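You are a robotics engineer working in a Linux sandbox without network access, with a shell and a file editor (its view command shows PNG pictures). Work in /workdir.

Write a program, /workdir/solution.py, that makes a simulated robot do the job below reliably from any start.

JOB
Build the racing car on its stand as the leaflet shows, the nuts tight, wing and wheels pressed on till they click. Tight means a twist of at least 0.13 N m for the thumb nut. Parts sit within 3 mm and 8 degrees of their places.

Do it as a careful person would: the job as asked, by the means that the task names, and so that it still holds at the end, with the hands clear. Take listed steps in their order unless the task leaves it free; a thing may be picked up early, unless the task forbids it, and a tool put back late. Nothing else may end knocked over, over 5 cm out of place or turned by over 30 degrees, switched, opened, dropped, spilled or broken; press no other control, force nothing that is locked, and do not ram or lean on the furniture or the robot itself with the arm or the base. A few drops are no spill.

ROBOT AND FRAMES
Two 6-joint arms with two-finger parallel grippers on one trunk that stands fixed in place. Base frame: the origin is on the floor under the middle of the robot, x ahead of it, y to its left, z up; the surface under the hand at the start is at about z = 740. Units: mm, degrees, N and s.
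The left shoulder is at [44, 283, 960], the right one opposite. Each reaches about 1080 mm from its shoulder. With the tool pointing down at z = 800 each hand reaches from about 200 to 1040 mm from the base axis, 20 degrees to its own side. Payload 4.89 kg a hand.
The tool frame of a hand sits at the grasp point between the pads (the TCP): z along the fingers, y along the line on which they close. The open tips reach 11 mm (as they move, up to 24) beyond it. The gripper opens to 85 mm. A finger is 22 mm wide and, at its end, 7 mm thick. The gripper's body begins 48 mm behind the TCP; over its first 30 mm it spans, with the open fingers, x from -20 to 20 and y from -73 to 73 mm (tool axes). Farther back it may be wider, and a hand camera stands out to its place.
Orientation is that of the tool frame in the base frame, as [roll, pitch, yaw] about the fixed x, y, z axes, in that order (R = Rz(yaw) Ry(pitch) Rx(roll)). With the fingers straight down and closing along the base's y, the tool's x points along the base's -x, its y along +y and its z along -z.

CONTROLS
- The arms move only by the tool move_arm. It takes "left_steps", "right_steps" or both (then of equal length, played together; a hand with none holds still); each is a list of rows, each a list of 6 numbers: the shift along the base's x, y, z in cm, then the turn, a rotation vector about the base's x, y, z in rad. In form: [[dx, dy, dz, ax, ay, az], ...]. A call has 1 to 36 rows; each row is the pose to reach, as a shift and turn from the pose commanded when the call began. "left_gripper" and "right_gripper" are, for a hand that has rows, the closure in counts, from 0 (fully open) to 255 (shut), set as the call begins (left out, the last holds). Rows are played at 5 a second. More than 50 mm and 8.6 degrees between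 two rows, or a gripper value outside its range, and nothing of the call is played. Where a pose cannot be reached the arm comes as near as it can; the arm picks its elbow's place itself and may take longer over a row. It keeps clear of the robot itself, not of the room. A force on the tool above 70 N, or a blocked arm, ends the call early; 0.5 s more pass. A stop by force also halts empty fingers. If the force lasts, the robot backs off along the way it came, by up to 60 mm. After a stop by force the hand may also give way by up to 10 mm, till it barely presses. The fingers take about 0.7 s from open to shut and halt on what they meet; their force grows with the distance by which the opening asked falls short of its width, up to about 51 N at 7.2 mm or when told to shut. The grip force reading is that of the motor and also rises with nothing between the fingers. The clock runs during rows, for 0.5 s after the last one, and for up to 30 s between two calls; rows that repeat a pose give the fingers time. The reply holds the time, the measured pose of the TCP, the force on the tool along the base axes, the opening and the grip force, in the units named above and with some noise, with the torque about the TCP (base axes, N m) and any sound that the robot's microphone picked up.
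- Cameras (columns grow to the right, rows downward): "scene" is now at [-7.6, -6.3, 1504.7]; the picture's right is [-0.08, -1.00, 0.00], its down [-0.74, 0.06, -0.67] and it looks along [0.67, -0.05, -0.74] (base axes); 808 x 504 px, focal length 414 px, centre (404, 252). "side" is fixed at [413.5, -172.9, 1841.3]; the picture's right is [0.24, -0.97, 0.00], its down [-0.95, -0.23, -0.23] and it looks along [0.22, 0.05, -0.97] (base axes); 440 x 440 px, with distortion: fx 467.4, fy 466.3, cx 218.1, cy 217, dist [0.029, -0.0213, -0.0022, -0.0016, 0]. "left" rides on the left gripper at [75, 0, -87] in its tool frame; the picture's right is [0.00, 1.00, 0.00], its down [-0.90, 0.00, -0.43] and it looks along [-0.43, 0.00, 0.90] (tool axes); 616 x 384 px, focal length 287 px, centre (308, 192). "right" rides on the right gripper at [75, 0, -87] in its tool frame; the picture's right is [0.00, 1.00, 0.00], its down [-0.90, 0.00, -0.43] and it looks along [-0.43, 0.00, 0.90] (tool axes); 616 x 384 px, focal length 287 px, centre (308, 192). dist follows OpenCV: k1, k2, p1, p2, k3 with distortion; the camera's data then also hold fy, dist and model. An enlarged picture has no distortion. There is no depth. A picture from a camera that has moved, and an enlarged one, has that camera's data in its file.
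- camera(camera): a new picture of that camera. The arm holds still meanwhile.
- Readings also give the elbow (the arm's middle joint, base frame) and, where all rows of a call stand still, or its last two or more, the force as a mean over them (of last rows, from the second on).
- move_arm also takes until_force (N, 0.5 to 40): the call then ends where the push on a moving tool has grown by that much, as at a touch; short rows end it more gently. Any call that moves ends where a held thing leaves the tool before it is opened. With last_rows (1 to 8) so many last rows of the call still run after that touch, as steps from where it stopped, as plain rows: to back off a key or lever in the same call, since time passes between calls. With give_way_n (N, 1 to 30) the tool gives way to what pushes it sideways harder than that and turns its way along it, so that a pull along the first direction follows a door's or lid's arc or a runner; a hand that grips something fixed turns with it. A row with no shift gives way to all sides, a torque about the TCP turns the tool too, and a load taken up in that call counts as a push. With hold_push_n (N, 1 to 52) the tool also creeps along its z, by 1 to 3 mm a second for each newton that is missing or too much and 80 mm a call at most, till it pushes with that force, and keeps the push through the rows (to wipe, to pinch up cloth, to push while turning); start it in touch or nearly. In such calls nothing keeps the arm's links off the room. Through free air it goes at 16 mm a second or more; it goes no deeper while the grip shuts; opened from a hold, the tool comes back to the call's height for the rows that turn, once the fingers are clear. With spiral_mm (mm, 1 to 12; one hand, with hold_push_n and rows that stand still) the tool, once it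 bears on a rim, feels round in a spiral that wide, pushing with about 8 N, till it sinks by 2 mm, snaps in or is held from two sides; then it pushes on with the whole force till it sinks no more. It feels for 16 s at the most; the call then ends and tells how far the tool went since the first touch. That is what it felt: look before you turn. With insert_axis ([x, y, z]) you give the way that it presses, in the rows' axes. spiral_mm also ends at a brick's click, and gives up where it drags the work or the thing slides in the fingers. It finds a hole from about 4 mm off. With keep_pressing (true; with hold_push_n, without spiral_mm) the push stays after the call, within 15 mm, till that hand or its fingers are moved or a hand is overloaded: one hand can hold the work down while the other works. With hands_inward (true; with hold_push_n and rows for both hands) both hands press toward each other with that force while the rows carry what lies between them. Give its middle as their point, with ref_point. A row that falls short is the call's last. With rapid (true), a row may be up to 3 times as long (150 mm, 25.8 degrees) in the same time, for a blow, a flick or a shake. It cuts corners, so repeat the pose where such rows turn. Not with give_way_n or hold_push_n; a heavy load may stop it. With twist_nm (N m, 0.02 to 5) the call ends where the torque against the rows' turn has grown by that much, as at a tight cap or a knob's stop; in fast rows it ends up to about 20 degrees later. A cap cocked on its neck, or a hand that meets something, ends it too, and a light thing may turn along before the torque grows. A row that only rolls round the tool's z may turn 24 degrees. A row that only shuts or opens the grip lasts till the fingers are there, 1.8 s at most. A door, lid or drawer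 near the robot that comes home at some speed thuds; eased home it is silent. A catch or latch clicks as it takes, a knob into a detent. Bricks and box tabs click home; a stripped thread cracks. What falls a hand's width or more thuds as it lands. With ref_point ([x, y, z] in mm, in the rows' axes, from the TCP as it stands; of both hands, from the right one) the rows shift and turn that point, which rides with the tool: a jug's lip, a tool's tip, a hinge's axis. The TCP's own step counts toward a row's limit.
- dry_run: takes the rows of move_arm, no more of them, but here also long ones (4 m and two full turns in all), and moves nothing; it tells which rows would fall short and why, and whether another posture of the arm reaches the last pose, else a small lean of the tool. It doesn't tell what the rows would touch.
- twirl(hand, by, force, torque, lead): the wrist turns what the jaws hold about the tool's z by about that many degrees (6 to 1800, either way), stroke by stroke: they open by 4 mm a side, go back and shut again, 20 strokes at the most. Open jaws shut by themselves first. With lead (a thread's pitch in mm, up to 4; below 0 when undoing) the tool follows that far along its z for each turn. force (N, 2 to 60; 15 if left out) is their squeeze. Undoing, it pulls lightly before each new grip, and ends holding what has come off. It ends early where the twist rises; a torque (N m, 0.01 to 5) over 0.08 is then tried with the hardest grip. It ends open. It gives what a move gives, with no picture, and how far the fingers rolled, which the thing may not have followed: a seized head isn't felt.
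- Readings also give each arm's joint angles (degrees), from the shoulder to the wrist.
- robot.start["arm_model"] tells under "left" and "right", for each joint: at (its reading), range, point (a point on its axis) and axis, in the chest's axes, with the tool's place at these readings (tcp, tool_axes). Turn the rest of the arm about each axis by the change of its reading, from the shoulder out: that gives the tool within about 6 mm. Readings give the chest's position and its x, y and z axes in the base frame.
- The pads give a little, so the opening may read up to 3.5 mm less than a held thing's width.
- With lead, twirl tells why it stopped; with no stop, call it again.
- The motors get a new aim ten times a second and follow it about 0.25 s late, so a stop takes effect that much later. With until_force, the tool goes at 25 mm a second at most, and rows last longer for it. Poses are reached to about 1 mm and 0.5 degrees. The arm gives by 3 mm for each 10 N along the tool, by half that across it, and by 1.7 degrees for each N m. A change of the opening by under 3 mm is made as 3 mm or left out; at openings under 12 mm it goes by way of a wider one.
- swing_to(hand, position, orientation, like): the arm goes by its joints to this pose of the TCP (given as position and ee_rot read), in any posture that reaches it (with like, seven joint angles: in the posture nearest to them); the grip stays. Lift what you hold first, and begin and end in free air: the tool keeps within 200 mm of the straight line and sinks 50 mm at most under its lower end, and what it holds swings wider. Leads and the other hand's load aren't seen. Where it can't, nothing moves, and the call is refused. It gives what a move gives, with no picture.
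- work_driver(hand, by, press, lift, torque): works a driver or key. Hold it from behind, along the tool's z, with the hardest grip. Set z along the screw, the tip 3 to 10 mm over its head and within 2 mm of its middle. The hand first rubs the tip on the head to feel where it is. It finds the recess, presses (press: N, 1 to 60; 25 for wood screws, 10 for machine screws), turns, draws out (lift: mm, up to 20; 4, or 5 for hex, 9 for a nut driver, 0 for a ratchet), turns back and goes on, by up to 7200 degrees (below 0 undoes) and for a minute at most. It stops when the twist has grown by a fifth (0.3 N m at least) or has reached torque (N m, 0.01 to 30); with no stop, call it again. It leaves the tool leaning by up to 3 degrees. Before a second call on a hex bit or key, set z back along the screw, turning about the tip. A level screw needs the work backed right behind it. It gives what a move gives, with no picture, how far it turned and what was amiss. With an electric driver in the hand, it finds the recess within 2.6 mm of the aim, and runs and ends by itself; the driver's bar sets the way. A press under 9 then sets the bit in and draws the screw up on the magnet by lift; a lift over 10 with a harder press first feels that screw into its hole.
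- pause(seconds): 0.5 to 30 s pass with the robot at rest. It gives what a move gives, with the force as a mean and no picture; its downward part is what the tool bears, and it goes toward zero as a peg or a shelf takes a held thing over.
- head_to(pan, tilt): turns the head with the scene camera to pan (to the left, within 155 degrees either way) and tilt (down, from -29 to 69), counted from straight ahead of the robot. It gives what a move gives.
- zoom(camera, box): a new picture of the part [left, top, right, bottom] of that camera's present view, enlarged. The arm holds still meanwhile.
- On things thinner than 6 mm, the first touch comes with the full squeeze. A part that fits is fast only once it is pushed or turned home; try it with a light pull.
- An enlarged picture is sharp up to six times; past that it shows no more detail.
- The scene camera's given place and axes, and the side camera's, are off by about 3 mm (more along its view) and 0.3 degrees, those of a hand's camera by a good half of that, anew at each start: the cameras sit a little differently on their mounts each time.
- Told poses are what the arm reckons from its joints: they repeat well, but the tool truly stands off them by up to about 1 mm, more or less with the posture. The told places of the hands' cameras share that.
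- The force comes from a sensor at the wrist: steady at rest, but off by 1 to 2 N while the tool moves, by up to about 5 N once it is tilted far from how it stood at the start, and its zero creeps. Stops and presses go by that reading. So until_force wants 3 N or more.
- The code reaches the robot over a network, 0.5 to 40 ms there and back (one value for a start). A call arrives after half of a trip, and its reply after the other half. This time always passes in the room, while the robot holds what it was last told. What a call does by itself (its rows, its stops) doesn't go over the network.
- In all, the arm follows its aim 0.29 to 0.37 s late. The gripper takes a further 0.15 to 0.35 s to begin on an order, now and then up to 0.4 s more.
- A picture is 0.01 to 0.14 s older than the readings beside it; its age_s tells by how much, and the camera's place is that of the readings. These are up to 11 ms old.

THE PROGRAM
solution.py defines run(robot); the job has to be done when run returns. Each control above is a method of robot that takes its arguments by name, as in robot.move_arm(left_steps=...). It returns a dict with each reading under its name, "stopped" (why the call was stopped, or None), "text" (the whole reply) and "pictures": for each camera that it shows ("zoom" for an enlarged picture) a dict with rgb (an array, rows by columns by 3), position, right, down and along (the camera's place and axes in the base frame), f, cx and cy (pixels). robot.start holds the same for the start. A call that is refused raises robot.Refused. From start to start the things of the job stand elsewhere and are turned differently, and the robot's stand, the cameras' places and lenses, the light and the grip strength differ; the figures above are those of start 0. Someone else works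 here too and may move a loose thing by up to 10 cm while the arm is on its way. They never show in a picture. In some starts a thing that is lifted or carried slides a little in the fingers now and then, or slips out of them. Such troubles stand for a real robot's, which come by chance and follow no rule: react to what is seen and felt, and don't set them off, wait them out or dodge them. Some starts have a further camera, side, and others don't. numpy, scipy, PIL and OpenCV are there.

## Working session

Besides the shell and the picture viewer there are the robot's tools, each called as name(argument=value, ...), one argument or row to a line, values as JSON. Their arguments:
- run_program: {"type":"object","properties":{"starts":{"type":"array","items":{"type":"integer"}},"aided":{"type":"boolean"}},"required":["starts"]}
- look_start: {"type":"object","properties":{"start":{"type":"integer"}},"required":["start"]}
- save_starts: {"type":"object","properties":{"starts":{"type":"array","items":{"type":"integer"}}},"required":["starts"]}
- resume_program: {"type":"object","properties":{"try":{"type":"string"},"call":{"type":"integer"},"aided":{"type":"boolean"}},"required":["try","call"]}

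Start 0 reads:
t: 0.0
left_position: [614.8, 220.2, 1076.1]
left_ee_rot: [180.0, 0.0, -180.0]
left_contact_force: [0.0, 0.0, 0.0]
left_wrist_torque: [0.0, 0.0, 0.0]
left_opening: 85.1
left_grip_force: 0.1
left_joint angles: [6.7, 11.8, 0.0, 86.8, 98.5, 90.0, 6.7]
left_elbow: [145.0, 403.0, 1376.0]
right_position: [682.2, -404.9, 1022.5]
right_ee_rot: [-180.0, 0.0, -180.0]
right_contact_force: [0.0, 0.0, 0.0]
right_wrist_torque: [0.0, 0.0, 0.0]
right_opening: 85.1
right_grip_force: 0.1
right_joint angles: [-11.0, 17.6, 0.0, 87.2, 104.9, 90.0, -11.0]
right_elbow: [188.0, -438.1, 1365.0]
chest position: [0.0, -0.0, 960.0]
chest axes: [[1.0, 0.0, 0.0], [0.0, 1.0, 0.0], [0.0, 0.0, 1.0]]
head pan, tilt: [-4.6, 48.1]
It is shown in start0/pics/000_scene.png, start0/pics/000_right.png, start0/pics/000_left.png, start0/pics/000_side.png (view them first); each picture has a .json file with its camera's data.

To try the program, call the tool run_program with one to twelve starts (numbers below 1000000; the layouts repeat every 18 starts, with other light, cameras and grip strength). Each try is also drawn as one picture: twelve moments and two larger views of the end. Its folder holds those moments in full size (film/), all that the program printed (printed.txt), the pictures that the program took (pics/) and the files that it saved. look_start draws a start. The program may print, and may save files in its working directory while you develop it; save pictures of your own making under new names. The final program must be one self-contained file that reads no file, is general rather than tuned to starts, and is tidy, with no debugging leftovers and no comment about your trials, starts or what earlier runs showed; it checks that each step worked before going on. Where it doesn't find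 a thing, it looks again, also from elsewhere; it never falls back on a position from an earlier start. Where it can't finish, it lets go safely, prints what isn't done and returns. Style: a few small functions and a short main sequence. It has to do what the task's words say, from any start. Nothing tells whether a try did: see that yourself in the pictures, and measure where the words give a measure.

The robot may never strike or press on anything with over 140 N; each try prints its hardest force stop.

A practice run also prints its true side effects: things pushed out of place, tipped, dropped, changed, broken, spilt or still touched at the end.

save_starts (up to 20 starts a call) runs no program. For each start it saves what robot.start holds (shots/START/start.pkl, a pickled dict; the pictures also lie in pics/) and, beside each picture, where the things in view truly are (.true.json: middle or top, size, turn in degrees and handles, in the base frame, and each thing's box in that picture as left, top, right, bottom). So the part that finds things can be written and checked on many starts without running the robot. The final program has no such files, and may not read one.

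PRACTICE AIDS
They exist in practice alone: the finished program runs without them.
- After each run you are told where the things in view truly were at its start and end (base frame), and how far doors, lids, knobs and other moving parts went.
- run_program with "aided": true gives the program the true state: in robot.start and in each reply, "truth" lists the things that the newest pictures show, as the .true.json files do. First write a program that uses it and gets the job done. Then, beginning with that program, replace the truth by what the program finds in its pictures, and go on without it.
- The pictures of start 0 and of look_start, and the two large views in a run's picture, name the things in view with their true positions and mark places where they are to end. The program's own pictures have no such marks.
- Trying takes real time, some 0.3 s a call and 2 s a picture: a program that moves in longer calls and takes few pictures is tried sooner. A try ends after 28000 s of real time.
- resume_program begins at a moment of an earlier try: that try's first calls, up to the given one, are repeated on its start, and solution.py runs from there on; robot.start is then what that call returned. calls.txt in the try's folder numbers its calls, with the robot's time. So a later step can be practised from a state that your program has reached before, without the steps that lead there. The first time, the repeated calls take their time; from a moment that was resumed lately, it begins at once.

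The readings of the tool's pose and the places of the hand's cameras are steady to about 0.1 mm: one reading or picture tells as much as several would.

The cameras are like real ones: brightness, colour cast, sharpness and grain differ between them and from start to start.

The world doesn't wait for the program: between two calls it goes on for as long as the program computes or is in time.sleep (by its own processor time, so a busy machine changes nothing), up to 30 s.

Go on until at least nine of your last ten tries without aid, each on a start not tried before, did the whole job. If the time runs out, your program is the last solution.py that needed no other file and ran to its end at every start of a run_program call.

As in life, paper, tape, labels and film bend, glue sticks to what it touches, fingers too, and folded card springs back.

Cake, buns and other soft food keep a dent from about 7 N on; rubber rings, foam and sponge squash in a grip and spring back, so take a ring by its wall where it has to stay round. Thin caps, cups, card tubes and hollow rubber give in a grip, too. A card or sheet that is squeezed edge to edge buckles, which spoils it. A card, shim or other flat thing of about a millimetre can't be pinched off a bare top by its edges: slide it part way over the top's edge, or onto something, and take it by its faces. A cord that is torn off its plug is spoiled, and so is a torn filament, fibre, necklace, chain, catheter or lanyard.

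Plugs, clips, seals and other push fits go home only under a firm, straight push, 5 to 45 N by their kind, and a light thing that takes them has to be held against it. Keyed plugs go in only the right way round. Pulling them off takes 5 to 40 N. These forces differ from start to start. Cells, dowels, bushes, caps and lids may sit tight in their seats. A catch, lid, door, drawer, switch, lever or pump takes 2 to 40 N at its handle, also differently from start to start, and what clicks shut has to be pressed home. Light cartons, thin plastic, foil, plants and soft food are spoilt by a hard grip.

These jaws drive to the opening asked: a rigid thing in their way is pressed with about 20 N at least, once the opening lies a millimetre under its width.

```bash
cd /workdir; ls -laR . | head -50; for f in start0/pics/*.json; do echo $f; cat $f; echo; done; nproc; free -g; python3 -c "import cv2, numpy, scipy; print(cv2.__version__, numpy.__version__, scipy.__version__)"
```

```text
.:
total 16
drwxr-xr-x  4 agent agent 4096 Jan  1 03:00 .
drwxr-xr-x 22 root  root  4096 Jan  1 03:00 ..
drwxr-xr-x  2 agent agent 4096 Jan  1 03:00 pics
drwxr-xr-x  3 agent agent 4096 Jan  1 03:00 start0

./pics:
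total 8
drwxr-xr-x 2 agent agent 4096 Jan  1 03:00 .
drwxr-xr-x 4 agent agent 4096 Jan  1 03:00 ..

./start0:
total 12
drwxr-xr-x 3 agent agent 4096 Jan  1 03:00 .
drwxr-xr-x 4 agent agent 4096 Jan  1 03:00 ..
drwxr-xr-x 2 agent agent 4096 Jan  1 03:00 pics

./start0/pics:
total 1664
drwxr-xr-x 2 agent agent   4096 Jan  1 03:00 .
drwxr-xr-x 3 agent agent   4096 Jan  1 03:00 ..
-rw-r--r-- 1 agent agent    192 Jan  1  1970 000_left.json
-rw-r--r-- 1 agent agent 342244 Jan  1  1970 000_left.png
-rw-r--r-- 1 agent agent    193 Jan  1  1970 000_right.json
-rw-r--r-- 1 agent agent 398249 Jan  1  1970 000_right.png
-rw-r--r-- 1 agent agent    195 Jan  1  1970 000_scene.json
-rw-r--r-- 1 agent agent 587081 Jan  1  1970 000_scene.png
-rw-r--r-- 1 agent agent    275 Jan  1  1970 000_side.json
-rw-r--r-- 1 agent agent 340308 Jan  1  1970 000_side.png
start0/pics/000_left.json
{"position": [540.3, 220.7, 1163.2], "right": [0.001, 1.0, 0.0014], "down": [0.9025, -0.0015, 0.4308], "along": [0.4308, 0.0009, -0.9025], "f": 286.6, "cx": 308.0, "cy": 192.0, "age_s": 0.044}
start0/pics/000_right.json
{"position": [606.6, -404.2, 1109.7], "right": [0.0008, 1.0, 0.0015], "down": [0.9023, -0.0014, 0.4312], "along": [0.4312, 0.001, -0.9023], "f": 286.6, "cx": 308.0, "cy": 192.0, "age_s": 0.032}
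start0/pics/000_scene.json
{"position": [-7.6, -6.3, 1504.7], "right": [-0.0796, -0.9968, 0.0], "down": [-0.7421, 0.0592, -0.6676], "along": [0.6655, -0.0531, -0.7445], "f": 413.5, "cx": 404.0, "cy": 252.0, "age_s": 0.031}
start0/pics/000_side.json
{"position": [413.5, -172.9, 1841.3], "right": [0.2362, -0.9717, 0.0], "down": [-0.9455, -0.2298, -0.2305], "along": [0.224, 0.0544, -0.9731], "f": 467.4, "cx": 218.1, "cy": 217.0, "fy": 466.3, "dist": [0.029, -0.0213, -0.0022, -0.0016, 0], "model": "radial", "age_s": 0.075}
2
               total        used        free      shared  buff/cache   available
Mem:               3           0           3           0           0           3
Swap:              0           0           0
4.12.0 2.3.5 1.16.1
```

View /workdir/start0/pics/000_scene.png

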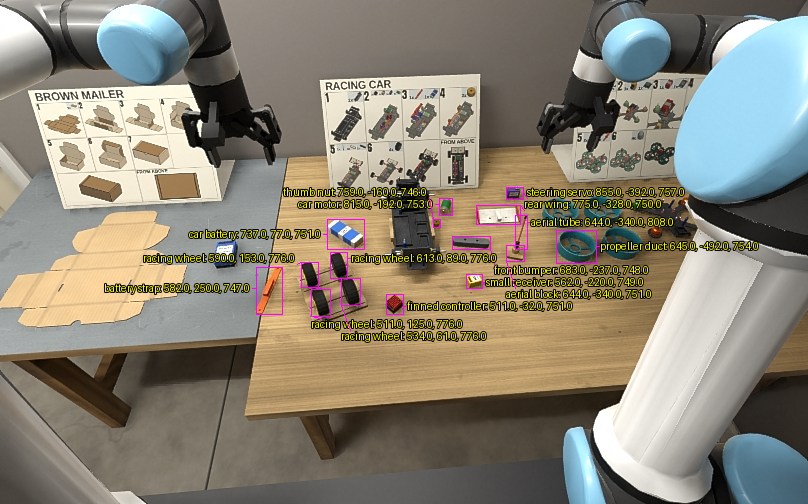

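View /workdir/start0/pics/000_right.png

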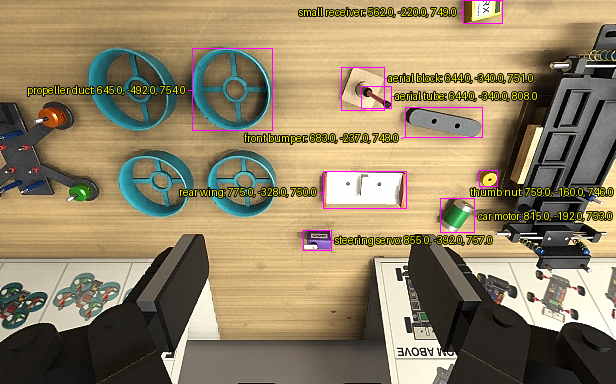

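View /workdir/start0/pics/000_left.png

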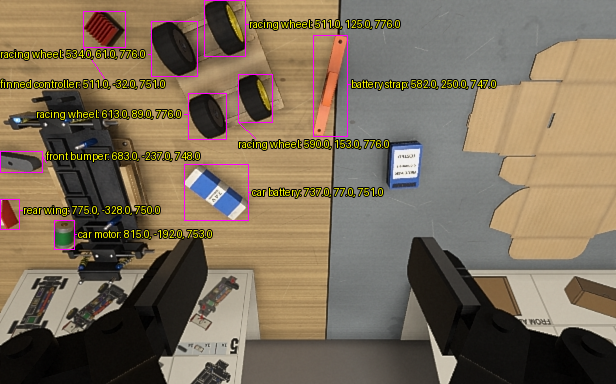

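View /workdir/start0/pics/000_side.png

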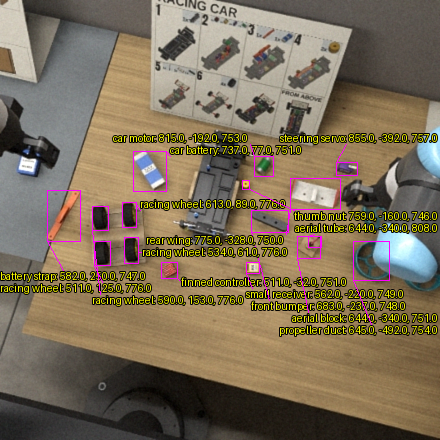

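save_starts(
  starts=[0,1,2,3,4,5,6,7,8,9,10,11,12,13,14,15,16,17],
)

```text
shots/0: start.pkl, pics/000_scene.true.json, pics/000_right.true.json, pics/000_left.true.json, pics/000_side.true.json
shots/1: start.pkl, pics/000_scene.true.json, pics/000_right.true.json, pics/000_left.true.json, pics/000_side.true.json
shots/2: start.pkl, pics/000_scene.true.json, pics/000_right.true.json, pics/000_left.true.json, pics/000_side.true.json
shots/3: start.pkl, pics/000_scene.true.json, pics/000_right.true.json, pics/000_left.true.json, pics/000_side.true.json
shots/4: start.pkl, pics/000_scene.true.json, pics/000_right.true.json, pics/000_left.true.json, pics/000_side.true.json
shots/5: start.pkl, pics/000_scene.true.json, pics/000_right.true.json, pics/000_left.true.json, pics/000_side.true.json
shots/6: start.pkl, pics/000_scene.true.json, pics/000_right.true.json, pics/000_left.true.json, pics/000_side.true.json
shots/7: start.pkl, pics/000_scene.true.json, pics/000_right.true.json, pics/000_left.true.json, pics/000_side.true.json
shots/8: start.pkl, pics/000_scene.true.json, pics/000_right.true.json, pics/000_left.true.json, pics/000_side.true.json
shots/9: start.pkl, pics/000_scene.true.json, pics/000_right.true.json, pics/000_left.true.json, pics/000_side.true.json
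shots/10: start.pkl, pics/000_scene.true.json, pics/000_right.true.json, pics/000_left.true.json, pics/000_side.true.json
shots/11: start.pkl, pics/000_scene.true.json, pics/000_right.true.json, pics/000_left.true.json, pics/000_side.true.json
shots/12: start.pkl, pics/000_scene.true.json, pics/000_right.true.json, pics/000_left.true.json, pics/000_side.true.json
shots/13: start.pkl, pics/000_scene.true.json, pics/000_right.true.json, pics/000_left.true.json, pics/000_side.true.json
shots/14: start.pkl, pics/000_scene.true.json, pics/000_right.true.json, pics/000_left.true.json, pics/000_side.true.json
shots/15: start.pkl, pics/000_scene.true.json, pics/000_right.true.json, pics/000_left.true.json, pics/000_side.true.json
shots/16: start.pkl, pics/000_scene.true.json, pics/000_right.true.json, pics/000_left.true.json, pics/000_side.true.json
shots/17: start.pkl, pics/000_scene.true.json, pics/000_right.true.json, pics/000_left.true.json, pics/000_side.true.json
```

```bash
cd /workdir; cat > solution.py <<'EOF'
import numpy as np, cv2
def run(robot):
    print(robot.start.keys())
    print(robot.start.get('text'))
    print(robot.start['arm_model'])
    print(robot.start.get('truth'))
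    for box in ([315,68,490,195],[318,85,405,140],[398,85,485,140],[318,135,405,190],[398,135,485,190],[360,170,470,280]):
        r = robot.zoom(camera='scene', box=box)
        print(r['text'], {k:(v.shape if k=='rgb' else v) for k,v in r['pictures']['zoom'].items()})
EOF
```

```text
(no output)
```

run_program(
  starts=[0],
  aided=true,
)

```text
start 0: the program ran to its end; ended at 0 s after 6 calls; force stops 0; side effects: none; picture: runs/002_start0/film.png
truly, at the start (base frame, mm): car battery middle [737.0, 77.0, 751.0], turned -44.0 degrees; finned controller middle [511.0, -32.0, 751.0], turned -139.0 degrees; small receiver middle [562.0, -220.0, 749.0], turned 13.0 degrees; steering servo middle [855.0, -392.0, 757.0], turned -2.0 degrees; car motor middle [815.0, -192.0, 753.0], turned -21.0 degrees; battery strap middle [582.0, 250.0, 747.0], turned -102.0 degrees; front bumper middle [683.0, -237.0, 748.0], turned -101.0 degrees; aerial tube middle [644.0, -340.0, 808.0], turned -109.0 degrees; racing wheel middle [511.0, 125.0, 776.0], turned 20.0 degrees; racing wheel middle [534.0, 61.0, 776.0], turned -160.0 degrees; racing wheel middle [590.0, 153.0, 776.0], turned 20.0 degrees; racing wheel middle [613.0, 89.0, 776.0], turned -160.0 degrees; thumb nut middle [759.0, -160.0, 746.0], turned 83.0 degrees; rear wing middle [775.0, -328.0, 750.0], turned -91.0 degrees; aerial block middle [644.0, -340.0, 751.0], turned -109.0 degrees; propeller duct middle [645.0, -492.0, 754.0], turned -90.0 degrees
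truly, at the end (base frame, mm): car battery middle [737.0, 77.0, 751.0], turned -44.0 degrees; finned controller middle [511.0, -32.0, 751.0], turned -139.0 degrees; small receiver middle [562.0, -220.0, 749.0], turned 13.0 degrees; steering servo middle [855.0, -392.0, 757.0], turned -2.0 degrees; car motor middle [815.0, -192.0, 753.0], turned -21.0 degrees; battery strap middle [582.0, 250.0, 747.0], turned -102.0 degrees; front bumper middle [683.0, -237.0, 748.0], turned -101.0 degrees; aerial tube middle [644.0, -340.0, 808.0], turned -109.0 degrees; racing wheel middle [511.0, 125.0, 776.0], turned 20.0 degrees; racing wheel middle [534.0, 61.0, 776.0], turned -160.0 degrees; racing wheel middle [590.0, 153.0, 776.0], turned 20.0 degrees; racing wheel middle [613.0, 89.0, 776.0], turned -160.0 degrees; thumb nut middle [759.0, -160.0, 746.0], turned 83.0 degrees; rear wing middle [775.0, -328.0, 750.0], turned -91.0 degrees; aerial block middle [644.0, -340.0, 751.0], turned -109.0 degrees; propeller duct middle [645.0, -492.0, 754.0], turned -90.0 degrees
re': [613.0, 89.0, 776.0], 'size': [56.0, 56.0, 24.0], 'yaw': -160.0, 'tilt': 90, 'foot_top_z': [747.0, 805.0]}, {'name': 'thumb nut', 'centre': [759.0, -160.0, 746.0], 'size': [19.0, 19.0, 13.0], 'yaw': 83.0, 'tilt': 0, 'foot_top_z': [740.0, 753.0]}, {'name': 'rear wing', 'centre': [775.0, -328.0, 750.0], 'size': [110.0, 46.0, 20.0], 'yaw': -91.0, 'tilt': 0, 'foot_top_z': [740.0, 760.0]}, {'name': 'aerial block', 'centre': [644.0, -340.0, 751.0], 'size': [40.0, 40.0, 22.0], 'yaw': -109.0, 'tilt': 0, 'foot_top_z': [740.0, 762.0]}, {'name': 'propeller duct', 'centre': [645.0, -492.0, 754.0], 'size': [87.0, 87.0, 27.0], 'yaw': -90.0, 'tilt': 0, 'foot_top_z': [740.0, 767.0]}]
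3.97 times; it has an f, cx and cy of its own {'position': array([  -7.6,   -6.3, 1504.7]), 'right': array([-0.0796, -0.9968,  0.    ]), 'down': array([-0.7421,  0.0592, -0.6676]), 'along': array([ 0.6655, -0.0531, -0.7445]), 'f': 1640.8, 'cx': 410.0, 'cy': 730.2, 'age_s': 0.037, 'rgb': (504, 808, 3)}
9.16 times; it has an f, cx and cy of its own {'position': array([  -7.6,   -6.3, 1504.7]), 'right': array([-0.0796, -0.9968,  0.    ]), 'down': array([-0.7421,  0.0592, -0.6676]), 'along': array([ 0.6655, -0.0531, -0.7445]), 'f': 3788.7, 'cx': 793.5, 'cy': 1530.3, 'age_s': 0.034, 'rgb': (504, 808, 3)}
9.16 times; it has an f, cx and cy of its own {'position': array([  -7.6,   -6.3, 1504.7]), 'right': array([-0.0796, -0.9968,  0.    ]), 'down': array([-0.7421,  0.0592, -0.6676]), 'along': array([ 0.6655, -0.0531, -0.7445]), 'f': 3788.7, 'cx': 60.4, 'cy': 1530.3, 'age_s': 0.02, 'rgb': (504, 808, 3)}
9.16 times; it has an f, cx and cy of its own {'position': array([  -7.6,   -6.3, 1504.7]), 'right': array([-0.0796, -0.9968,  0.    ]), 'down': array([-0.7421,  0.0592, -0.6676]), 'along': array([ 0.6655, -0.0531, -0.7445]), 'f': 3788.7, 'cx': 793.5, 'cy': 1072.1, 'age_s': 0.04, 'rgb': (504, 808, 3)}
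9.16 times; it has an f, cx and cy of its own {'position': array([  -7.6,   -6.3, 1504.7]), 'right': array([-0.0796, -0.9968,  0.    ]), 'down': array([-0.7421,  0.0592, -0.6676]), 'along': array([ 0.6655, -0.0531, -0.7445]), 'f': 3788.7, 'cx': 60.4, 'cy': 1072.1, 'age_s': 0.027, 'rgb': (504, 808, 3)}
4.58 times; it has an f, cx and cy of its own {'position': array([  -7.6,   -6.3, 1504.7]), 'right': array([-0.0796, -0.9968,  0.    ]), 'down': array([-0.7421,  0.0592, -0.6676]), 'along': array([ 0.6655, -0.0531, -0.7445]), 'f': 1894.4, 'cx': 353.6, 'cy': 375.7, 'age_s': 0.023, 'rgb': (504, 808, 3)}
```

```bash
cd /workdir; ls -R runs | head -60; cat runs/002_start0/printed.txt | head -60; cat shots/0/pics/000_scene.true.json
```

```text
runs:
002_start0

runs/002_start0:
calls.txt
film
film.png
pics
printed.txt
solution.py

runs/002_start0/film:
00_0s.png
01_0s.png
02_0s.png
03_0s.png
04_0s.png
05_0s.png
06_0s.png
07_0s.png
08_0s.png
09_0s.png
10_0s.png
11_0s.png

runs/002_start0/pics:
000_left.json
000_left.png
000_right.json
000_right.png
000_scene.json
000_scene.png
000_side.json
000_side.png
001_zoom.json
001_zoom.png
002_zoom.json
002_zoom.png
003_zoom.json
003_zoom.png
004_zoom.json
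004_zoom.png
005_zoom.json
005_zoom.png
006_zoom.json
006_zoom.png
dict_keys(['stopped', 'text', 't', 'left_position', 'left_ee_rot', 'left_contact_force', 'left_wrist_torque', 'left_opening', 'left_grip_force', 'left_joint angles', 'left_elbow', 'right_position', 'right_ee_rot', 'right_contact_force', 'right_wrist_torque', 'right_opening', 'right_grip_force', 'right_joint angles', 'right_elbow', 'chest position', 'chest axes', 'head pan, tilt', 'truth', 'pictures', 'arm_model'])
t: 0.0
left_position: [614.8, 220.2, 1076.1]
left_ee_rot: [180.0, 0.0, -180.0]
left_contact_force: [0.0, 0.0, 0.0]
left_wrist_torque: [0.0, 0.0, 0.0]
left_opening: 85.1
left_grip_force: 0.1
left_joint angles: [6.7, 11.8, 0.0, 86.8, 98.5, 90.0, 6.7]
left_elbow: [145.0, 403.0, 1376.0]
right_position: [682.2, -404.9, 1022.5]
right_ee_rot: [-180.0, 0.0, -180.0]
right_contact_force: [0.0, 0.0, 0.0]
right_wrist_torque: [0.0, 0.0, 0.0]
right_opening: 85.1
right_grip_force: 0.1
right_joint angles: [-11.0, 17.6, 0.0, 87.2, 104.9, 90.0, -11.0]
right_elbow: [188.0, -438.1, 1365.0]
chest position: [0.0, -0.0, 960.0]
chest axes: [[1.0, 0.0, 0.0], [0.0, 1.0, 0.0], [0.0, 0.0, 1.0]]
head pan, tilt: [-4.6, 48.1]
{'left': {'at': [6.66, 11.76, 0.0, 86.76, 98.54, 90.0, 6.66], 'range': [[-170.0, 170.0], [-95.0, 112.0], [0.0, 0.0], [2.0, 164.0], [-66.0, 273.0], [-170.0, 170.0], [-175.0, 175.0]], 'point': [[60.0, 420.0, 0.0], [44.0, 282.9, 0.0], [44.0, 282.9, 0.0], [145.2, 403.0, 416.1], [530.3, 358.0, 358.0], [515.5, 231.9, 358.0], [614.9, 220.2, 258.0]], 'axis': [[0.0, 0.0, -1.0], [0.1161, 0.9932, 0.0], [0.0, 0.0, 0.0], [0.1161, 0.9932, 0.0], [-0.1161, -0.9932, 0.0], [0.9932, -0.1161, 0.0003], [-0.0003, 0.0001, 1.0]], 'slides': [False, False, False, False, False, False, False], 'tcp': [614.9, 220.2, 116.0], 'tool_axes':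 [[-1.0, 0.0, -0.0003], [0.0, 1.0, -0.0001], [0.0003, -0.0001, -1.0]]}, 'right': {'at': [-11.05, 17.62, 0.0, 87.25, 104.91, 89.99, -11.04], 'range': [[-170.0, 170.0], [-95.0, 112.0], [0.0, 0.0], [2.0, 164.0], [-66.0, 273.0], [-170.0, 170.0], [-175.0, 175.0]], 'point': [[60.0, -420.0, 0.0], [86.5, -284.6, 0.0], [86.5, -284.6, 0.0], [187.6, -437.8, 405.1], [559.5, -510.4, 304.5], [583.8, -385.8, 304.5], [682.0, -404.9, 204.5]], 'axis': [[0.0, 0.0, 1.0], [0.1917, 0.9815, 0.0], [0.0, 0.0, 0.0], [0.1917, 0.9815, 0.0], [-0.1917, -0.9815, 0.0], [-0.9815, 0.1917, -0.0007], [0.0007, 0.0, -1.0]], 'slides': [False, False, False, False, False, False, False], 'tcp': [682.1, -404.9, 62.5], 'tool_axes': [[-1.0, 0.0001, -0.0007], [0.0001, 1.0, 0.0], [0.0007, 0.0, -1.0]]}}
[{'name': 'car battery', 'centre': [737.0, 77.0, 751.0], 'size': [34.0, 96.0, 22.0], 'yaw': -44.0, 'tilt': 0, 'foot_top_z': [740.0, 762.0]}, {'name': 'finned controller', 'centre': [511.0, -32.0, 751.0], 'size': [26.0, 30.0, 23.0], 'yaw': -139.0, 'tilt': 0, 'foot_top_z': [740.0, 763.0]}, {'name': 'small receiver', 'centre': [562.0, -220.0, 749.0], 'size': [22.0, 30.0, 19.0], 'yaw': 13.0, 'tilt': 0, 'foot_top_z': [740.0, 759.0]}, {'name': 'steering servo', 'centre': [855.0, -392.0, 757.0], 'size': [16.0, 40.0, 34.0], 'yaw': -2.0, 'tilt': 0, 'foot_top_z': [740.0, 774.0]}, {'name': 'car motor', 'centre': [815.0, -192.0, 753.0], 'size': [44.0, 26.0, 26.0], 'yaw': -21.0, 'tilt': 0, 'foot_top_z': [740.0, 766.0]}, {'name': 'battery strap', 'centre': [582.0, 250.0, 747.0], 'size': [16.0, 132.0, 15.0], 'yaw': -102.0, 'tilt': 0, 'foot_top_z': [740.0, 755.0]}, {'name': 'front bumper', 'centre': [683.0, -237.0, 748.0], 'size': [92.0, 20.0, 17.0], 'yaw': -101.0, 'tilt': 0, 'foot_top_z': [740.0, 757.0]}, {'name': 'aerial tube', 'centre':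 [644.0, -340.0, 808.0], 'size': [10.0, 10.0, 120.0], 'yaw': -109.0, 'tilt': 0, 'foot_top_z': [748.0, 868.0]}, {'name': 'racing wheel', 'centre': [511.0, 125.0, 776.0], 'size': [56.0, 56.0, 24.0], 'yaw': 20.0, 'tilt': 90, 'foot_top_z': [747.0, 805.0]}, {'name': 'racing wheel', 'centre': [534.0, 61.0, 776.0], 'size': [56.0, 56.0, 24.0], 'yaw': -160.0, 'tilt': 90, 'foot_top_z': [747.0, 805.0]}, {'name': 'racing wheel', 'centre': [590.0, 153.0, 776.0], 'size': [56.0, 56.0, 24.0], 'yaw': 20.0, 'tilt': 90, 'foot_top_z': [747.0, 805.0]}, {'name': 'racing wheel', 'centre': [613.0, 89.0, 776.0], 'size': [56.0, 56.0, 24.0], 'yaw': -160.0, 'tilt': 90, 'foot_top_z': [747.0, 805.0]}, {'name': 'thumb nut', 'centre': [759.0, -160.0, 746.0], 'size': [19.0, 19.0, 13.0], 'yaw': 83.0, 'tilt': 0, 'foot_top_z': [740.0, 753.0]}, {'name': 'rear wing', 'centre': [775.0, -328.0, 750.0], 'size': [110.0, 46.0, 20.0], 'yaw': -91.0, 'tilt': 0, 'foot_top_z': [740.0, 760.0]}, {'name': 'aerial block', 'centre': [644.0, -340.0, 751.0], 'size': [40.0, 40.0, 22.0], 'yaw': -109.0, 'tilt': 0, 'foot_top_z': [740.0, 762.0]}, {'name': 'propeller duct', 'centre': [645.0, -492.0, 754.0], 'size': [87.0, 87.0, 27.0], 'yaw': -90.0, 'tilt': 0, 'foot_top_z': [740.0, 767.0]}]
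3.97 times; it has an f, cx and cy of its own {'position': array([  -7.6,   -6.3, 1504.7]), 'right': array([-0.0796, -0.9968,  0.    ]), 'down': array([-0.7421,  0.0592, -0.6676]), 'along': array([ 0.6655, -0.0531, -0.7445]), 'f': 1640.8, 'cx': 410.0, 'cy': 730.2, 'age_s': 0.037, 'rgb': (504, 808, 3)}
9.16 times; it has an f, cx and cy of its own {'position': array([  -7.6,   -6.3, 1504.7]), 'right': array([-0.0796, -0.9968,  0.    ]), 'down': array([-0.7421,  0.0592, -0.6676]), 'along': array([ 0.6655, -0.0531, -0.7445]), 'f': 3788.7, 'cx': 793.5, 'cy': 1530.3, 'age_s': 0.034, 'rgb': (504, 808, 3)}
9.16 times; it has an f, cx and cy of its own {'position': array([  -7.6,   -6.3, 1504.7]), 'right': array([-0.0796, -0.9968,  0.    ]), 'down': array([-0.7421,  0.0592, -0.6676]), 'along': array([ 0.6655, -0.0531, -0.7445]), 'f': 3788.7, 'cx': 60.4, 'cy': 1530.3, 'age_s': 0.02, 'rgb': (504, 808, 3)}
9.16 times; it has an f, cx and cy of its own {'position': array([  -7.6,   -6.3, 1504.7]), 'right': array([-0.0796, -0.9968,  0.    ]), 'down': array([-0.7421,  0.0592, -0.6676]), 'along': array([ 0.6655, -0.0531, -0.7445]), 'f': 3788.7, 'cx': 793.5, 'cy': 1072.1, 'age_s': 0.04, 'rgb': (504, 808, 3)}
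9.16 times; it has an f, cx and cy of its own {'position': array([  -7.6,   -6.3, 1504.7]), 'right': array([-0.0796, -0.9968,  0.    ]), 'down': array([-0.7421,  0.0592, -0.6676]), 'along': array([ 0.6655, -0.0531, -0.7445]), 'f': 3788.7, 'cx': 60.4, 'cy': 1072.1, 'age_s': 0.027, 'rgb': (504, 808, 3)}
4.58 times; it has an f, cx and cy of its own {'position': array([  -7.6,   -6.3, 1504.7]), 'right': array([-0.0796, -0.9968,  0.    ]), 'down': array([-0.7421,  0.0592, -0.6676]), 'along': array([ 0.6655, -0.0531, -0.7445]), 'f': 1894.4, 'cx': 353.6, 'cy': 375.7, 'age_s': 0.023, 'rgb': (504, 808, 3)}
{"time_s": 0.0, "things": [{"name": "car battery", "centre": [737.0, 77.0, 751.0], "size": [34.0, 96.0, 22.0], "yaw": -44.0, "tilt": 0, "foot_top_z": [740.0, 762.0], "box": [327, 219, 364, 249]}, {"name": "finned controller", "centre": [511.0, -32.0, 751.0], "size": [26.0, 30.0, 23.0], "yaw": -139.0, "tilt": 0, "foot_top_z": [740.0, 763.0], "box": [386, 294, 403, 314]}, {"name": "small receiver", "centre": [562.0, -220.0, 749.0], "size": [22.0, 30.0, 19.0], "yaw": 13.0, "tilt": 0, "foot_top_z": [740.0, 759.0], "box": [466, 274, 482, 288]}, {"name": "steering servo", "centre": [855.0, -392.0, 757.0], "size": [16.0, 40.0, 34.0], "yaw": -2.0, "tilt": 0, "foot_top_z": [740.0, 774.0], "box": [506, 187, 523, 199]}, {"name": "car motor", "centre": [815.0, -192.0, 753.0], "size": [44.0, 26.0, 26.0], "yaw": -21.0, "tilt": 0, "foot_top_z": [740.0, 766.0], "box": [439, 198, 452, 215]}, {"name": "battery strap", "centre": [582.0, 250.0, 747.0], "size": [16.0, 132.0, 15.0], "yaw": -102.0, "tilt": 0, "foot_top_z": [740.0, 755.0], "box": [256, 267, 282, 314]}, {"name": "front bumper", "centre": [683.0, -237.0, 748.0], "size": [92.0, 20.0, 17.0], "yaw": -101.0, "tilt": 0, "foot_top_z": [740.0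, 757.0], "box": [452, 236, 490, 249]}, {"name": "aerial tube", "centre": [644.0, -340.0, 808.0], "size": [10.0, 10.0, 120.0], "yaw": -109.0, "tilt": 0, "foot_top_z": [748.0, 868.0], "box": [515, 215, 527, 249]}, {"name": "racing wheel", "centre": [511.0, 125.0, 776.0], "size": [56.0, 56.0, 24.0], "yaw": 20.0, "tilt": 90, "foot_top_z": [747.0, 805.0], "box": [311, 289, 330, 316]}, {"name": "racing wheel", "centre": [534.0, 61.0, 776.0], "size": [56.0, 56.0, 24.0], "yaw": -160.0, "tilt": 90, "foot_top_z": [747.0, 805.0], "box": [341, 278, 360, 305]}, {"name": "racing wheel", "centre": [590.0, 153.0, 776.0], "size": [56.0, 56.0, 24.0], "yaw": 20.0, "tilt": 90, "foot_top_z": [747.0, 805.0], "box": [301, 262, 318, 287]}, {"name": "racing wheel", "centre": [613.0, 89.0, 776.0], "size": [56.0, 56.0, 24.0], "yaw": -160.0, "tilt": 90, "foot_top_z": [747.0, 805.0], "box": [330, 252, 347, 278]}, {"name": "thumb nut", "centre": [759.0, -160.0, 746.0], "size": [19.0, 19.0, 13.0], "yaw": 83.0, "tilt": 0, "foot_top_z": [740.0, 753.0], "box": [433, 219, 440, 227]}, {"name": "rear wing", "centre": [775.0, -328.0, 750.0], "size": [110.0, 46.0, 20.0], "yaw": -91.0, "tilt": 0, "foot_top_z": [740.0, 760.0], "box": [476, 205, 520, 224]}, {"name": "aerial block", "centre": [644.0, -340.0, 751.0], "size": [40.0, 40.0, 22.0], "yaw": -109.0, "tilt": 0, "foot_top_z": [740.0, 762.0], "box": [506, 245, 524, 261]}, {"name": "propeller duct", "centre": [645.0, -492.0, 754.0], "size": [87.0, 87.0, 27.0], "yaw": -90.0, "tilt": 0, "foot_top_z": [740.0, 767.0], "box": [556, 230, 596, 263]}]}
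```

View /workdir/runs/002_start0/pics/001_zoom.png

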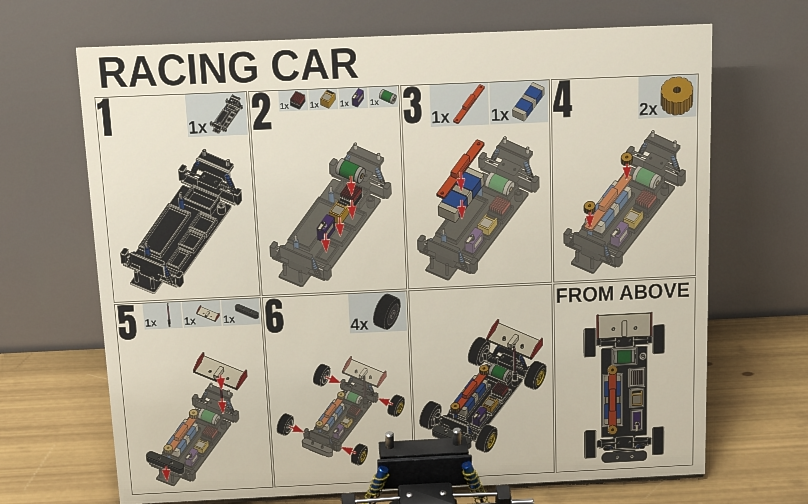

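View /workdir/runs/002_start0/pics/002_zoom.png

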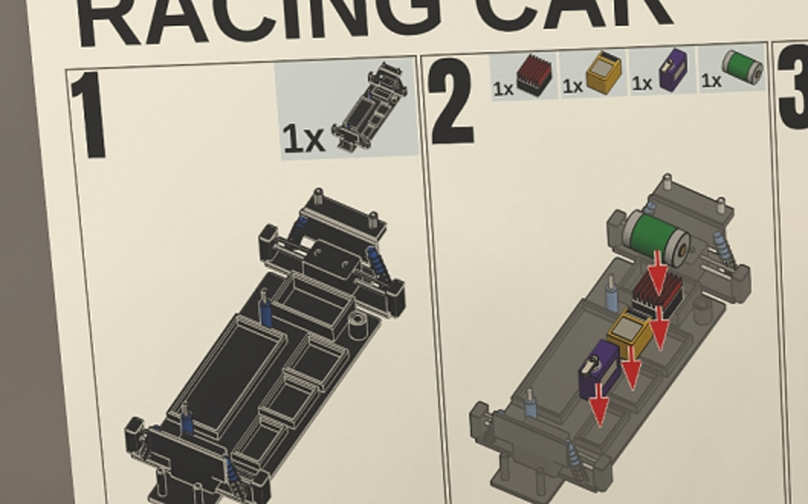

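View /workdir/runs/002_start0/pics/006_zoom.png

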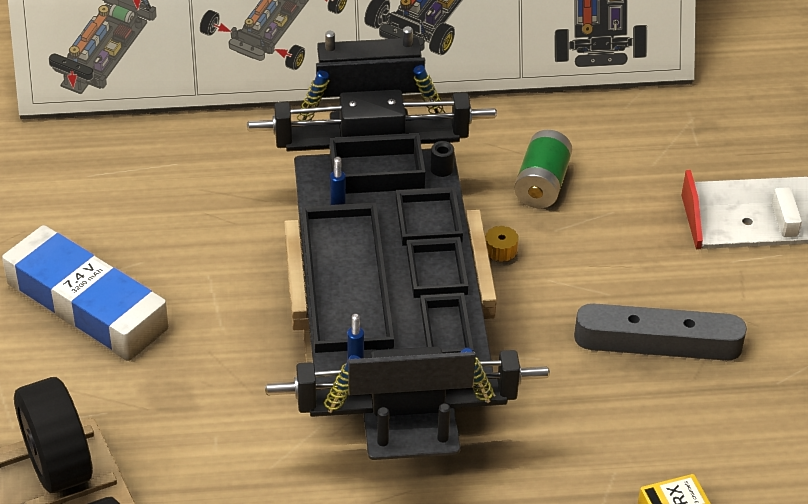

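View /workdir/runs/002_start0/film.png

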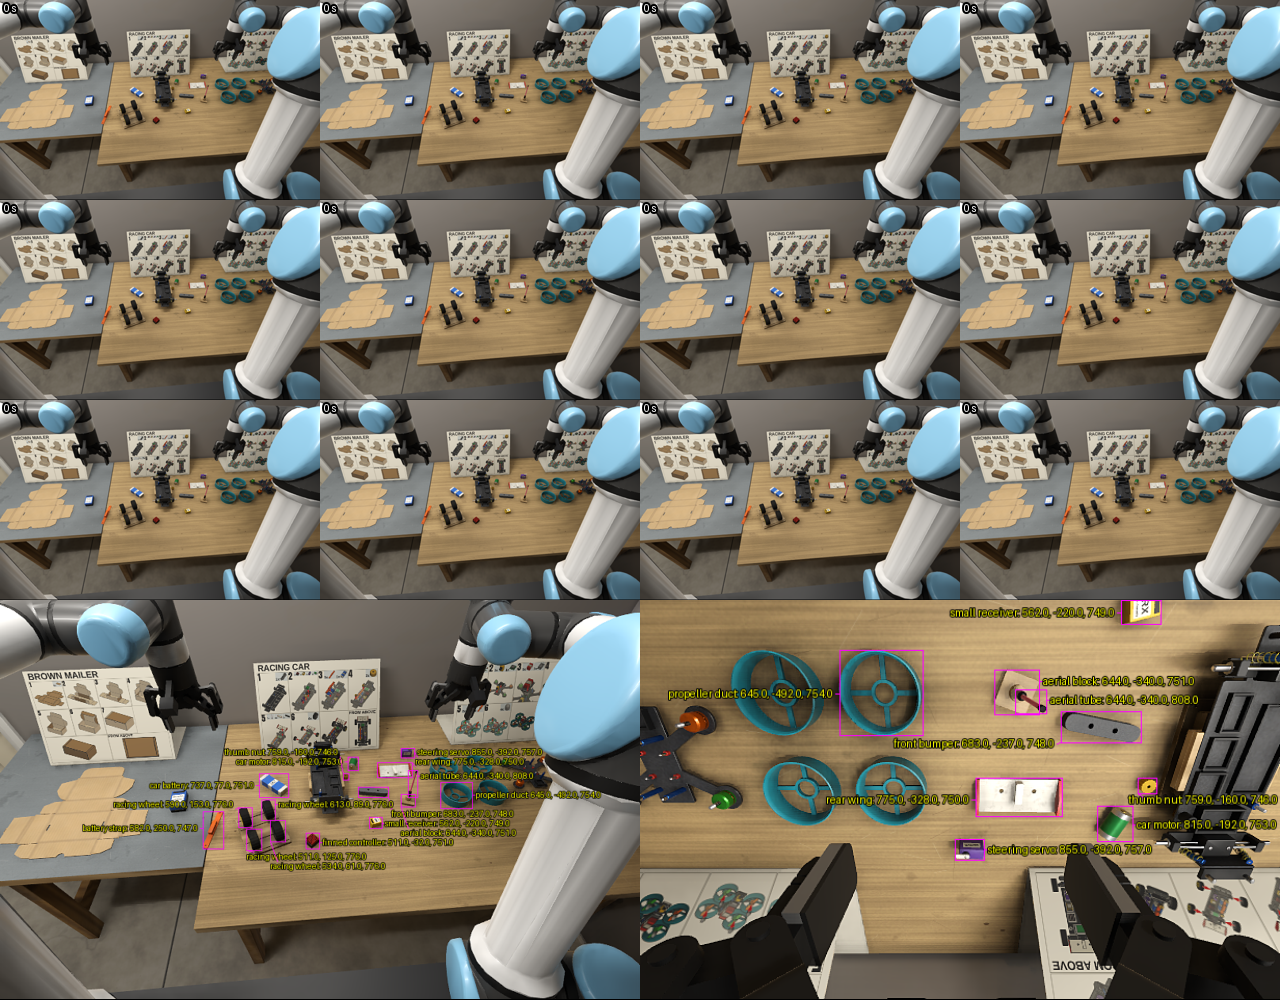

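```bash
cd /workdir; cat > /tmp/a.py <<'EOF'
import pickle, json, glob, numpy as np, cv2
ims=[]
for s in range(18):
    st=pickle.load(open(f'shots/{s}/start.pkl','rb'))
    things={}
    for f in glob.glob(f'shots/{s}/pics/*.true.json'):
        for t in json.load(open(f))['things']:
            things[(t['name'],tuple(t['centre']))]=t
    print('== start',s, list(st['pictures']), st['left_position'], st['right_position'], st['head pan, tilt'], st['pictures']['scene']['position'], st['pictures']['scene']['f'], st['pictures']['left']['f'])
    for k in sorted(things):
        t=things[k]
        print('   ',t['name'],t['centre'],t['size'],t['yaw'],t['tilt'],t['foot_top_z'], {a:b for a,b in t.items() if a not in('name','centre','size','yaw','tilt','foot_top_z','box')} or '')
    ims.append(st['pictures']['scene']['rgb'])
for k in range(3):
    m=np.vstack([np.hstack(ims[k*6+i*2:k*6+i*2+2]) for i in range(3)])
    cv2.imwrite(f'/tmp/m{k}.png',m[:,:,::-1])
EOF
python3 /tmp/a.py > /tmp/a.txt; grep == /tmp/a.txt; sed -n 18,75p /tmp/a.txt; grep -v == /tmp/a.txt | sed 's/\[[^]]*\]//' | awk -F'[' '{print $1, $2}' | sed 's/\].*//' | sort | uniq -c
```

```text
== start 0 ['scene', 'right', 'left', 'side'] [614.8, 220.2, 1076.1] [682.2, -404.9, 1022.5] [-4.6, 48.1] [  -7.6   -6.3 1504.7] 413.5 286.6
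== start 1 ['scene', 'right', 'left', 'side'] [598.7, 257.0, 1066.0] [508.9, -235.3, 1062.4] [-5.3, 52.5] [ -11.7   -6.8 1498.9] 305.0 286.6
== start 2 ['scene', 'right', 'left', 'side'] [655.0, 349.0, 1079.0] [597.4, -322.0, 1082.5] [-2.5, 50.9] [  -9.9   -3.4 1501. ] 350.1 286.6
== start 3 ['scene', 'right', 'left', 'side'] [520.8, 207.6, 1060.9] [566.3, -238.7, 1086.9] [-5.5, 52.9] [ -12.1   -7.1 1498.3] 373.6 286.6
== start 4 ['scene', 'right', 'left', 'side'] [653.2, 365.6, 1047.9] [612.9, -250.3, 1061.5] [-1.0, 49.2] [-8.3000e+00 -1.4000e+00  1.5031e+03] 301.6 286.6
== start 5 ['scene', 'right', 'left', 'side'] [619.5, 274.0, 1121.1] [686.1, -261.1, 1030.7] [4.8, 51.6] [ -10.8    6.3 1499.9] 364.3 286.6
== start 6 ['scene', 'right', 'left', 'side'] [639.1, 334.3, 1111.3] [585.4, -248.6, 1102.3] [-3.4, 47.4] [  -6.8   -4.7 1505.6] 383.1 286.6
== start 7 ['scene', 'right', 'left', 'side'] [536.2, 162.4, 1042.0] [628.4, -349.6, 1111.6] [-8.0, 52.4] [ -12.   -10.4 1499. ] 401.5 286.6
== start 8 ['scene', 'right', 'left', 'side'] [525.8, 412.9, 1058.8] [601.0, -95.4, 1049.0] [1.7, 53.3] [ -12.2    2.2 1497.7] 328.3 286.6
== start 9 ['scene', 'right', 'left', 'side'] [551.3, 305.6, 1071.3] [523.3, -202.5, 1100.3] [3.4, 47.9] [  -7.3    4.6 1505. ] 364.1 286.6
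== start 10 ['scene', 'right', 'left', 'side'] [593.3, 296.8, 1041.5] [526.5, -192.0, 1125.1] [-5.6, 49.4] [  -8.8   -7.5 1502.9] 392.3 286.6
== start 11 ['scene', 'right', 'left', 'side'] [552.5, 94.0, 1047.6] [502.8, -325.3, 1101.2] [-8.6, 46.9] [  -7.2  -11.9 1506.3] 380.8 286.6
== start 12 ['scene', 'right', 'left', 'side'] [528.9, 335.6, 1107.3] [524.6, -196.5, 1083.5] [9.3, 49.3] [  -9.3   12.5 1503.1] 326.0 286.6
== start 13 ['scene', 'right', 'left', 'side'] [568.6, 220.9, 1049.7] [597.7, -284.2, 1067.4] [4.6, 51.9] [ -11.     6.1 1499.6] 403.2 286.6
== start 14 ['scene', 'right', 'left', 'side'] [570.3, 241.9, 1072.8] [550.3, -255.4, 1067.5] [-0.3, 50.5] [-9.4000e+00 -4.0000e-01  1.5015e+03] 324.7 286.6
== start 15 ['scene', 'right', 'left', 'side'] [540.6, 149.7, 1055.7] [588.4, -344.7, 1107.4] [-8.2, 53.5] [ -13.1  -10.6 1497.5] 334.3 286.6
== start 16 ['scene', 'right', 'left', 'side'] [616.4, 281.7, 1056.9] [605.1, -156.1, 1080.0] [11.5, 53.8] [ -14.2   14.6 1497.2] 340.2 286.6
== start 17 ['scene', 'right', 'left', 'side'] [519.8, 209.5, 1088.9] [552.8, -326.1, 1047.5] [-6.8, 51.6] [ -11.    -9.  1500.1] 318.9 286.6
== start 1 ['scene', 'right', 'left', 'side'] [598.7, 257.0, 1066.0] [508.9, -235.3, 1062.4] [-5.3, 52.5] [ -11.7   -6.8 1498.9] 305.0 286.6
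    aerial block [581.0, -188.0, 751.0] [40.0, 40.0, 22.0] -80.0 0 [740.0, 762.0] 
    aerial tube [581.0, -188.0, 808.0] [10.0, 10.0, 120.0] -80.0 0 [748.0, 868.0] 
    battery strap [753.0, -17.0, 747.0] [16.0, 132.0, 15.0] -178.0 0 [740.0, 755.0] 
    car battery [729.0, 116.0, 751.0] [34.0, 96.0, 22.0] 113.0 0 [740.0, 762.0] 
    car motor [612.0, 142.0, 753.0] [44.0, 26.0, 26.0] -6.0 0 [740.0, 766.0] 
    finned controller [469.0, -42.0, 751.0] [26.0, 30.0, 23.0] 171.0 0 [740.0, 763.0] 
    front bumper [581.0, -293.0, 748.0] [92.0, 20.0, 17.0] -180.0 0 [740.0, 757.0] 
    racing wheel [449.0, 274.0, 776.0] [56.0, 56.0, 24.0] 5.0 90 [747.0, 805.0] 
    racing wheel [454.0, 206.0, 776.0] [56.0, 56.0, 24.0] -175.0 90 [747.0, 805.0] 
    racing wheel [533.0, 281.0, 776.0] [56.0, 56.0, 24.0] 5.0 90 [747.0, 805.0] 
    racing wheel [538.0, 213.0, 776.0] [56.0, 56.0, 24.0] -175.0 90 [747.0, 805.0] 
    rear wing [710.0, -199.0, 750.0] [110.0, 46.0, 20.0] -98.0 0 [740.0, 760.0] 
    small receiver [475.0, 12.0, 749.0] [22.0, 30.0, 19.0] -53.0 0 [740.0, 759.0] 
    steering servo [365.0, -286.0, 757.0] [16.0, 40.0, 34.0] -121.0 0 [740.0, 774.0] 
    thumb nut [541.0, 48.0, 746.0] [19.0, 19.0, 13.0] 21.0 0 [740.0, 753.0] 
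    thumb nut [687.0, -115.0, 746.0] [19.0, 19.0, 13.0] 106.0 0 [740.0, 753.0] 
== start 2 ['scene', 'right', 'left', 'side'] [655.0, 349.0, 1079.0] [597.4, -322.0, 1082.5] [-2.5, 50.9] [  -9.9   -3.4 1501. ] 350.1 286.6
    aerial tube [604.0, -258.0, 808.0] [10.0, 10.0, 120.0] -117.0 0 [748.0, 868.0] 
    battery strap [641.0, 158.0, 747.0] [16.0, 132.0, 15.0] -135.0 0 [740.0, 755.0] 
    car battery [630.0, 264.0, 751.0] [34.0, 96.0, 22.0] 63.0 0 [740.0, 762.0] 
    car motor [697.0, 33.0, 753.0] [44.0, 26.0, 26.0] 97.0 0 [740.0, 766.0] 
    finned controller [706.0, -68.0, 751.0] [26.0, 30.0, 23.0] -72.0 0 [740.0, 763.0] 
    front bumper [565.0, 39.0, 748.0] [92.0, 20.0, 17.0] -170.0 0 [740.0, 757.0] 
    mended receiver [590.0, 416.0, 752.0] [44.0, 68.0, 24.0] -86.0 0 [740.0, 764.0] 
    racing wheel [409.0, 135.0, 776.0] [56.0, 56.0, 24.0] 174.0 90 [747.0, 805.0] 
    racing wheel [416.0, 203.0, 776.0] [56.0, 56.0, 24.0] -6.0 90 [747.0, 805.0] 
    racing wheel [492.0, 126.0, 776.0] [56.0, 56.0, 24.0] 174.0 90 [747.0, 805.0] 
    racing wheel [499.0, 194.0, 776.0] [56.0, 56.0, 24.0] -6.0 90 [747.0, 805.0] 
    rear wing [610.0, -182.0, 750.0] [110.0, 46.0, 20.0] 1.0 0 [740.0, 760.0] 
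    small receiver [511.0, -54.0, 749.0] [22.0, 30.0, 19.0] -6.0 0 [740.0, 759.0] 
    steering servo [874.0, -299.0, 757.0] [16.0, 40.0, 34.0] 51.0 0 [740.0, 774.0] 
    thumb nut [662.0, -125.0, 746.0] [19.0, 19.0, 13.0] -63.0 0 [740.0, 753.0] 
    thumb nut [698.0, -167.0, 746.0] [19.0, 19.0, 13.0] -131.0 0 [740.0, 753.0] 
== start 3 ['scene', 'right', 'left', 'side'] [520.8, 207.6, 1060.9] [566.3, -238.7, 1086.9] [-5.5, 52.9] [ -12.1   -7.1 1498.3] 373.6 286.6
    aerial tube [563.0, -297.0, 808.0] [10.0, 10.0, 120.0] -114.0 0 [748.0, 868.0] 
    battery strap [570.0, 78.0, 747.0] [16.0, 132.0, 15.0] 80.0 0 [740.0, 755.0] 
    car battery [406.0, 239.0, 751.0] [34.0, 96.0, 22.0] -55.0 0 [740.0, 762.0] 
    car motor [835.0, -271.0, 753.0] [44.0, 26.0, 26.0] 161.0 0 [740.0, 766.0] 
    finned controller [432.0, -115.0, 751.0] [26.0, 30.0, 23.0] 6.0 0 [740.0, 763.0] 
    front bumper [676.0, -146.0, 748.0] [92.0, 20.0, 17.0] -119.0 0 [740.0, 757.0] 
    racing wheel [518.0, 214.0, 776.0] [56.0, 56.0, 24.0] 2.0 90 [747.0, 805.0] 
    racing wheel [521.0, 146.0, 776.0] [56.0, 56.0, 24.0] -178.0 90 [747.0, 805.0] 
    racing wheel [602.0, 217.0, 776.0] [56.0, 56.0, 24.0] 2.0 90 [747.0, 805.0] 
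    racing wheel [605.0, 149.0, 776.0] [56.0, 56.0, 24.0] -178.0 90 [747.0, 805.0] 
    rear wing [715.0, -273.0, 750.0] [110.0, 46.0, 20.0] -61.0 0 [740.0, 760.0] 
    small receiver [406.0, -175.0, 749.0] [22.0, 30.0, 19.0] -49.0 0 [740.0, 759.0] 
    steering servo [513.0, -191.0, 757.0] [16.0, 40.0, 34.0] 45.0 0 [740.0, 774.0] 
    thumb nut [462.0, 60.0, 746.0] [19.0, 19.0, 13.0] 9.0 0 [740.0, 753.0] 
    thumb nut [585.0, -196.0, 746.0] [19.0, 19.0, 13.0] 23.0 0 [740.0, 753.0] 
    wheel board [561.0, 181.0, 746.0] [124.0, 140.0, 12.0] -88.0 0 [740.0, 752.0] 
== start 4 ['scene', 'right', 'left', 'side'] [653.2, 365.6, 1047.9] [612.9, -250.3, 1061.5] [-1.0, 49.2] [-8.3000e+00 -1.4000e+00  1.5031e+03] 301.6 286.6
    aerial tube [755.0, -222.0, 808.0] [10.0, 10.0, 120.0] -128.0 0 [748.0, 868.0] 
    battery strap [684.0, 187.0, 747.0] [16.0, 132.0, 15.0] 114.0 0 [740.0, 755.0] 
    car battery [867.0, 178.0, 751.0] [34.0, 96.0, 22.0] 83.0 0 [740.0, 762.0] 
    car motor [732.0, -82.0, 753.0] [44.0, 26.0, 26.0] -97.0 0 [740.0, 766.0] 
    finned controller [781.0, -102.0, 751.0] [26.0, 30.0, 23.0] -162.0 0 [740.0, 763.0] 
    front bumper [534.0, 150.0, 748.0] [92.0, 20.0, 17.0] -33.0 0 [740.0, 757.0] 
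      5     aerial block   40.0, 40.0, 22.0
     18     aerial tube   10.0, 10.0, 120.0
     18     battery strap   16.0, 132.0, 15.0
     18     car battery   34.0, 96.0, 22.0
      1     car chassis   111.0, 267.0, 61.0
     18     car motor   44.0, 26.0, 26.0
     18     finned controller   26.0, 30.0, 23.0
     18     front bumper   92.0, 20.0, 17.0
      3     mended receiver   44.0, 68.0, 24.0
      2     propeller duct   87.0, 87.0, 27.0
     72     racing wheel   56.0, 56.0, 24.0
     18     rear wing   110.0, 46.0, 20.0
     18     small receiver   22.0, 30.0, 19.0
     18     steering servo   16.0, 40.0, 34.0
     33     thumb nut   19.0, 19.0, 13.0
     10     wheel board   124.0, 140.0, 12.0
```

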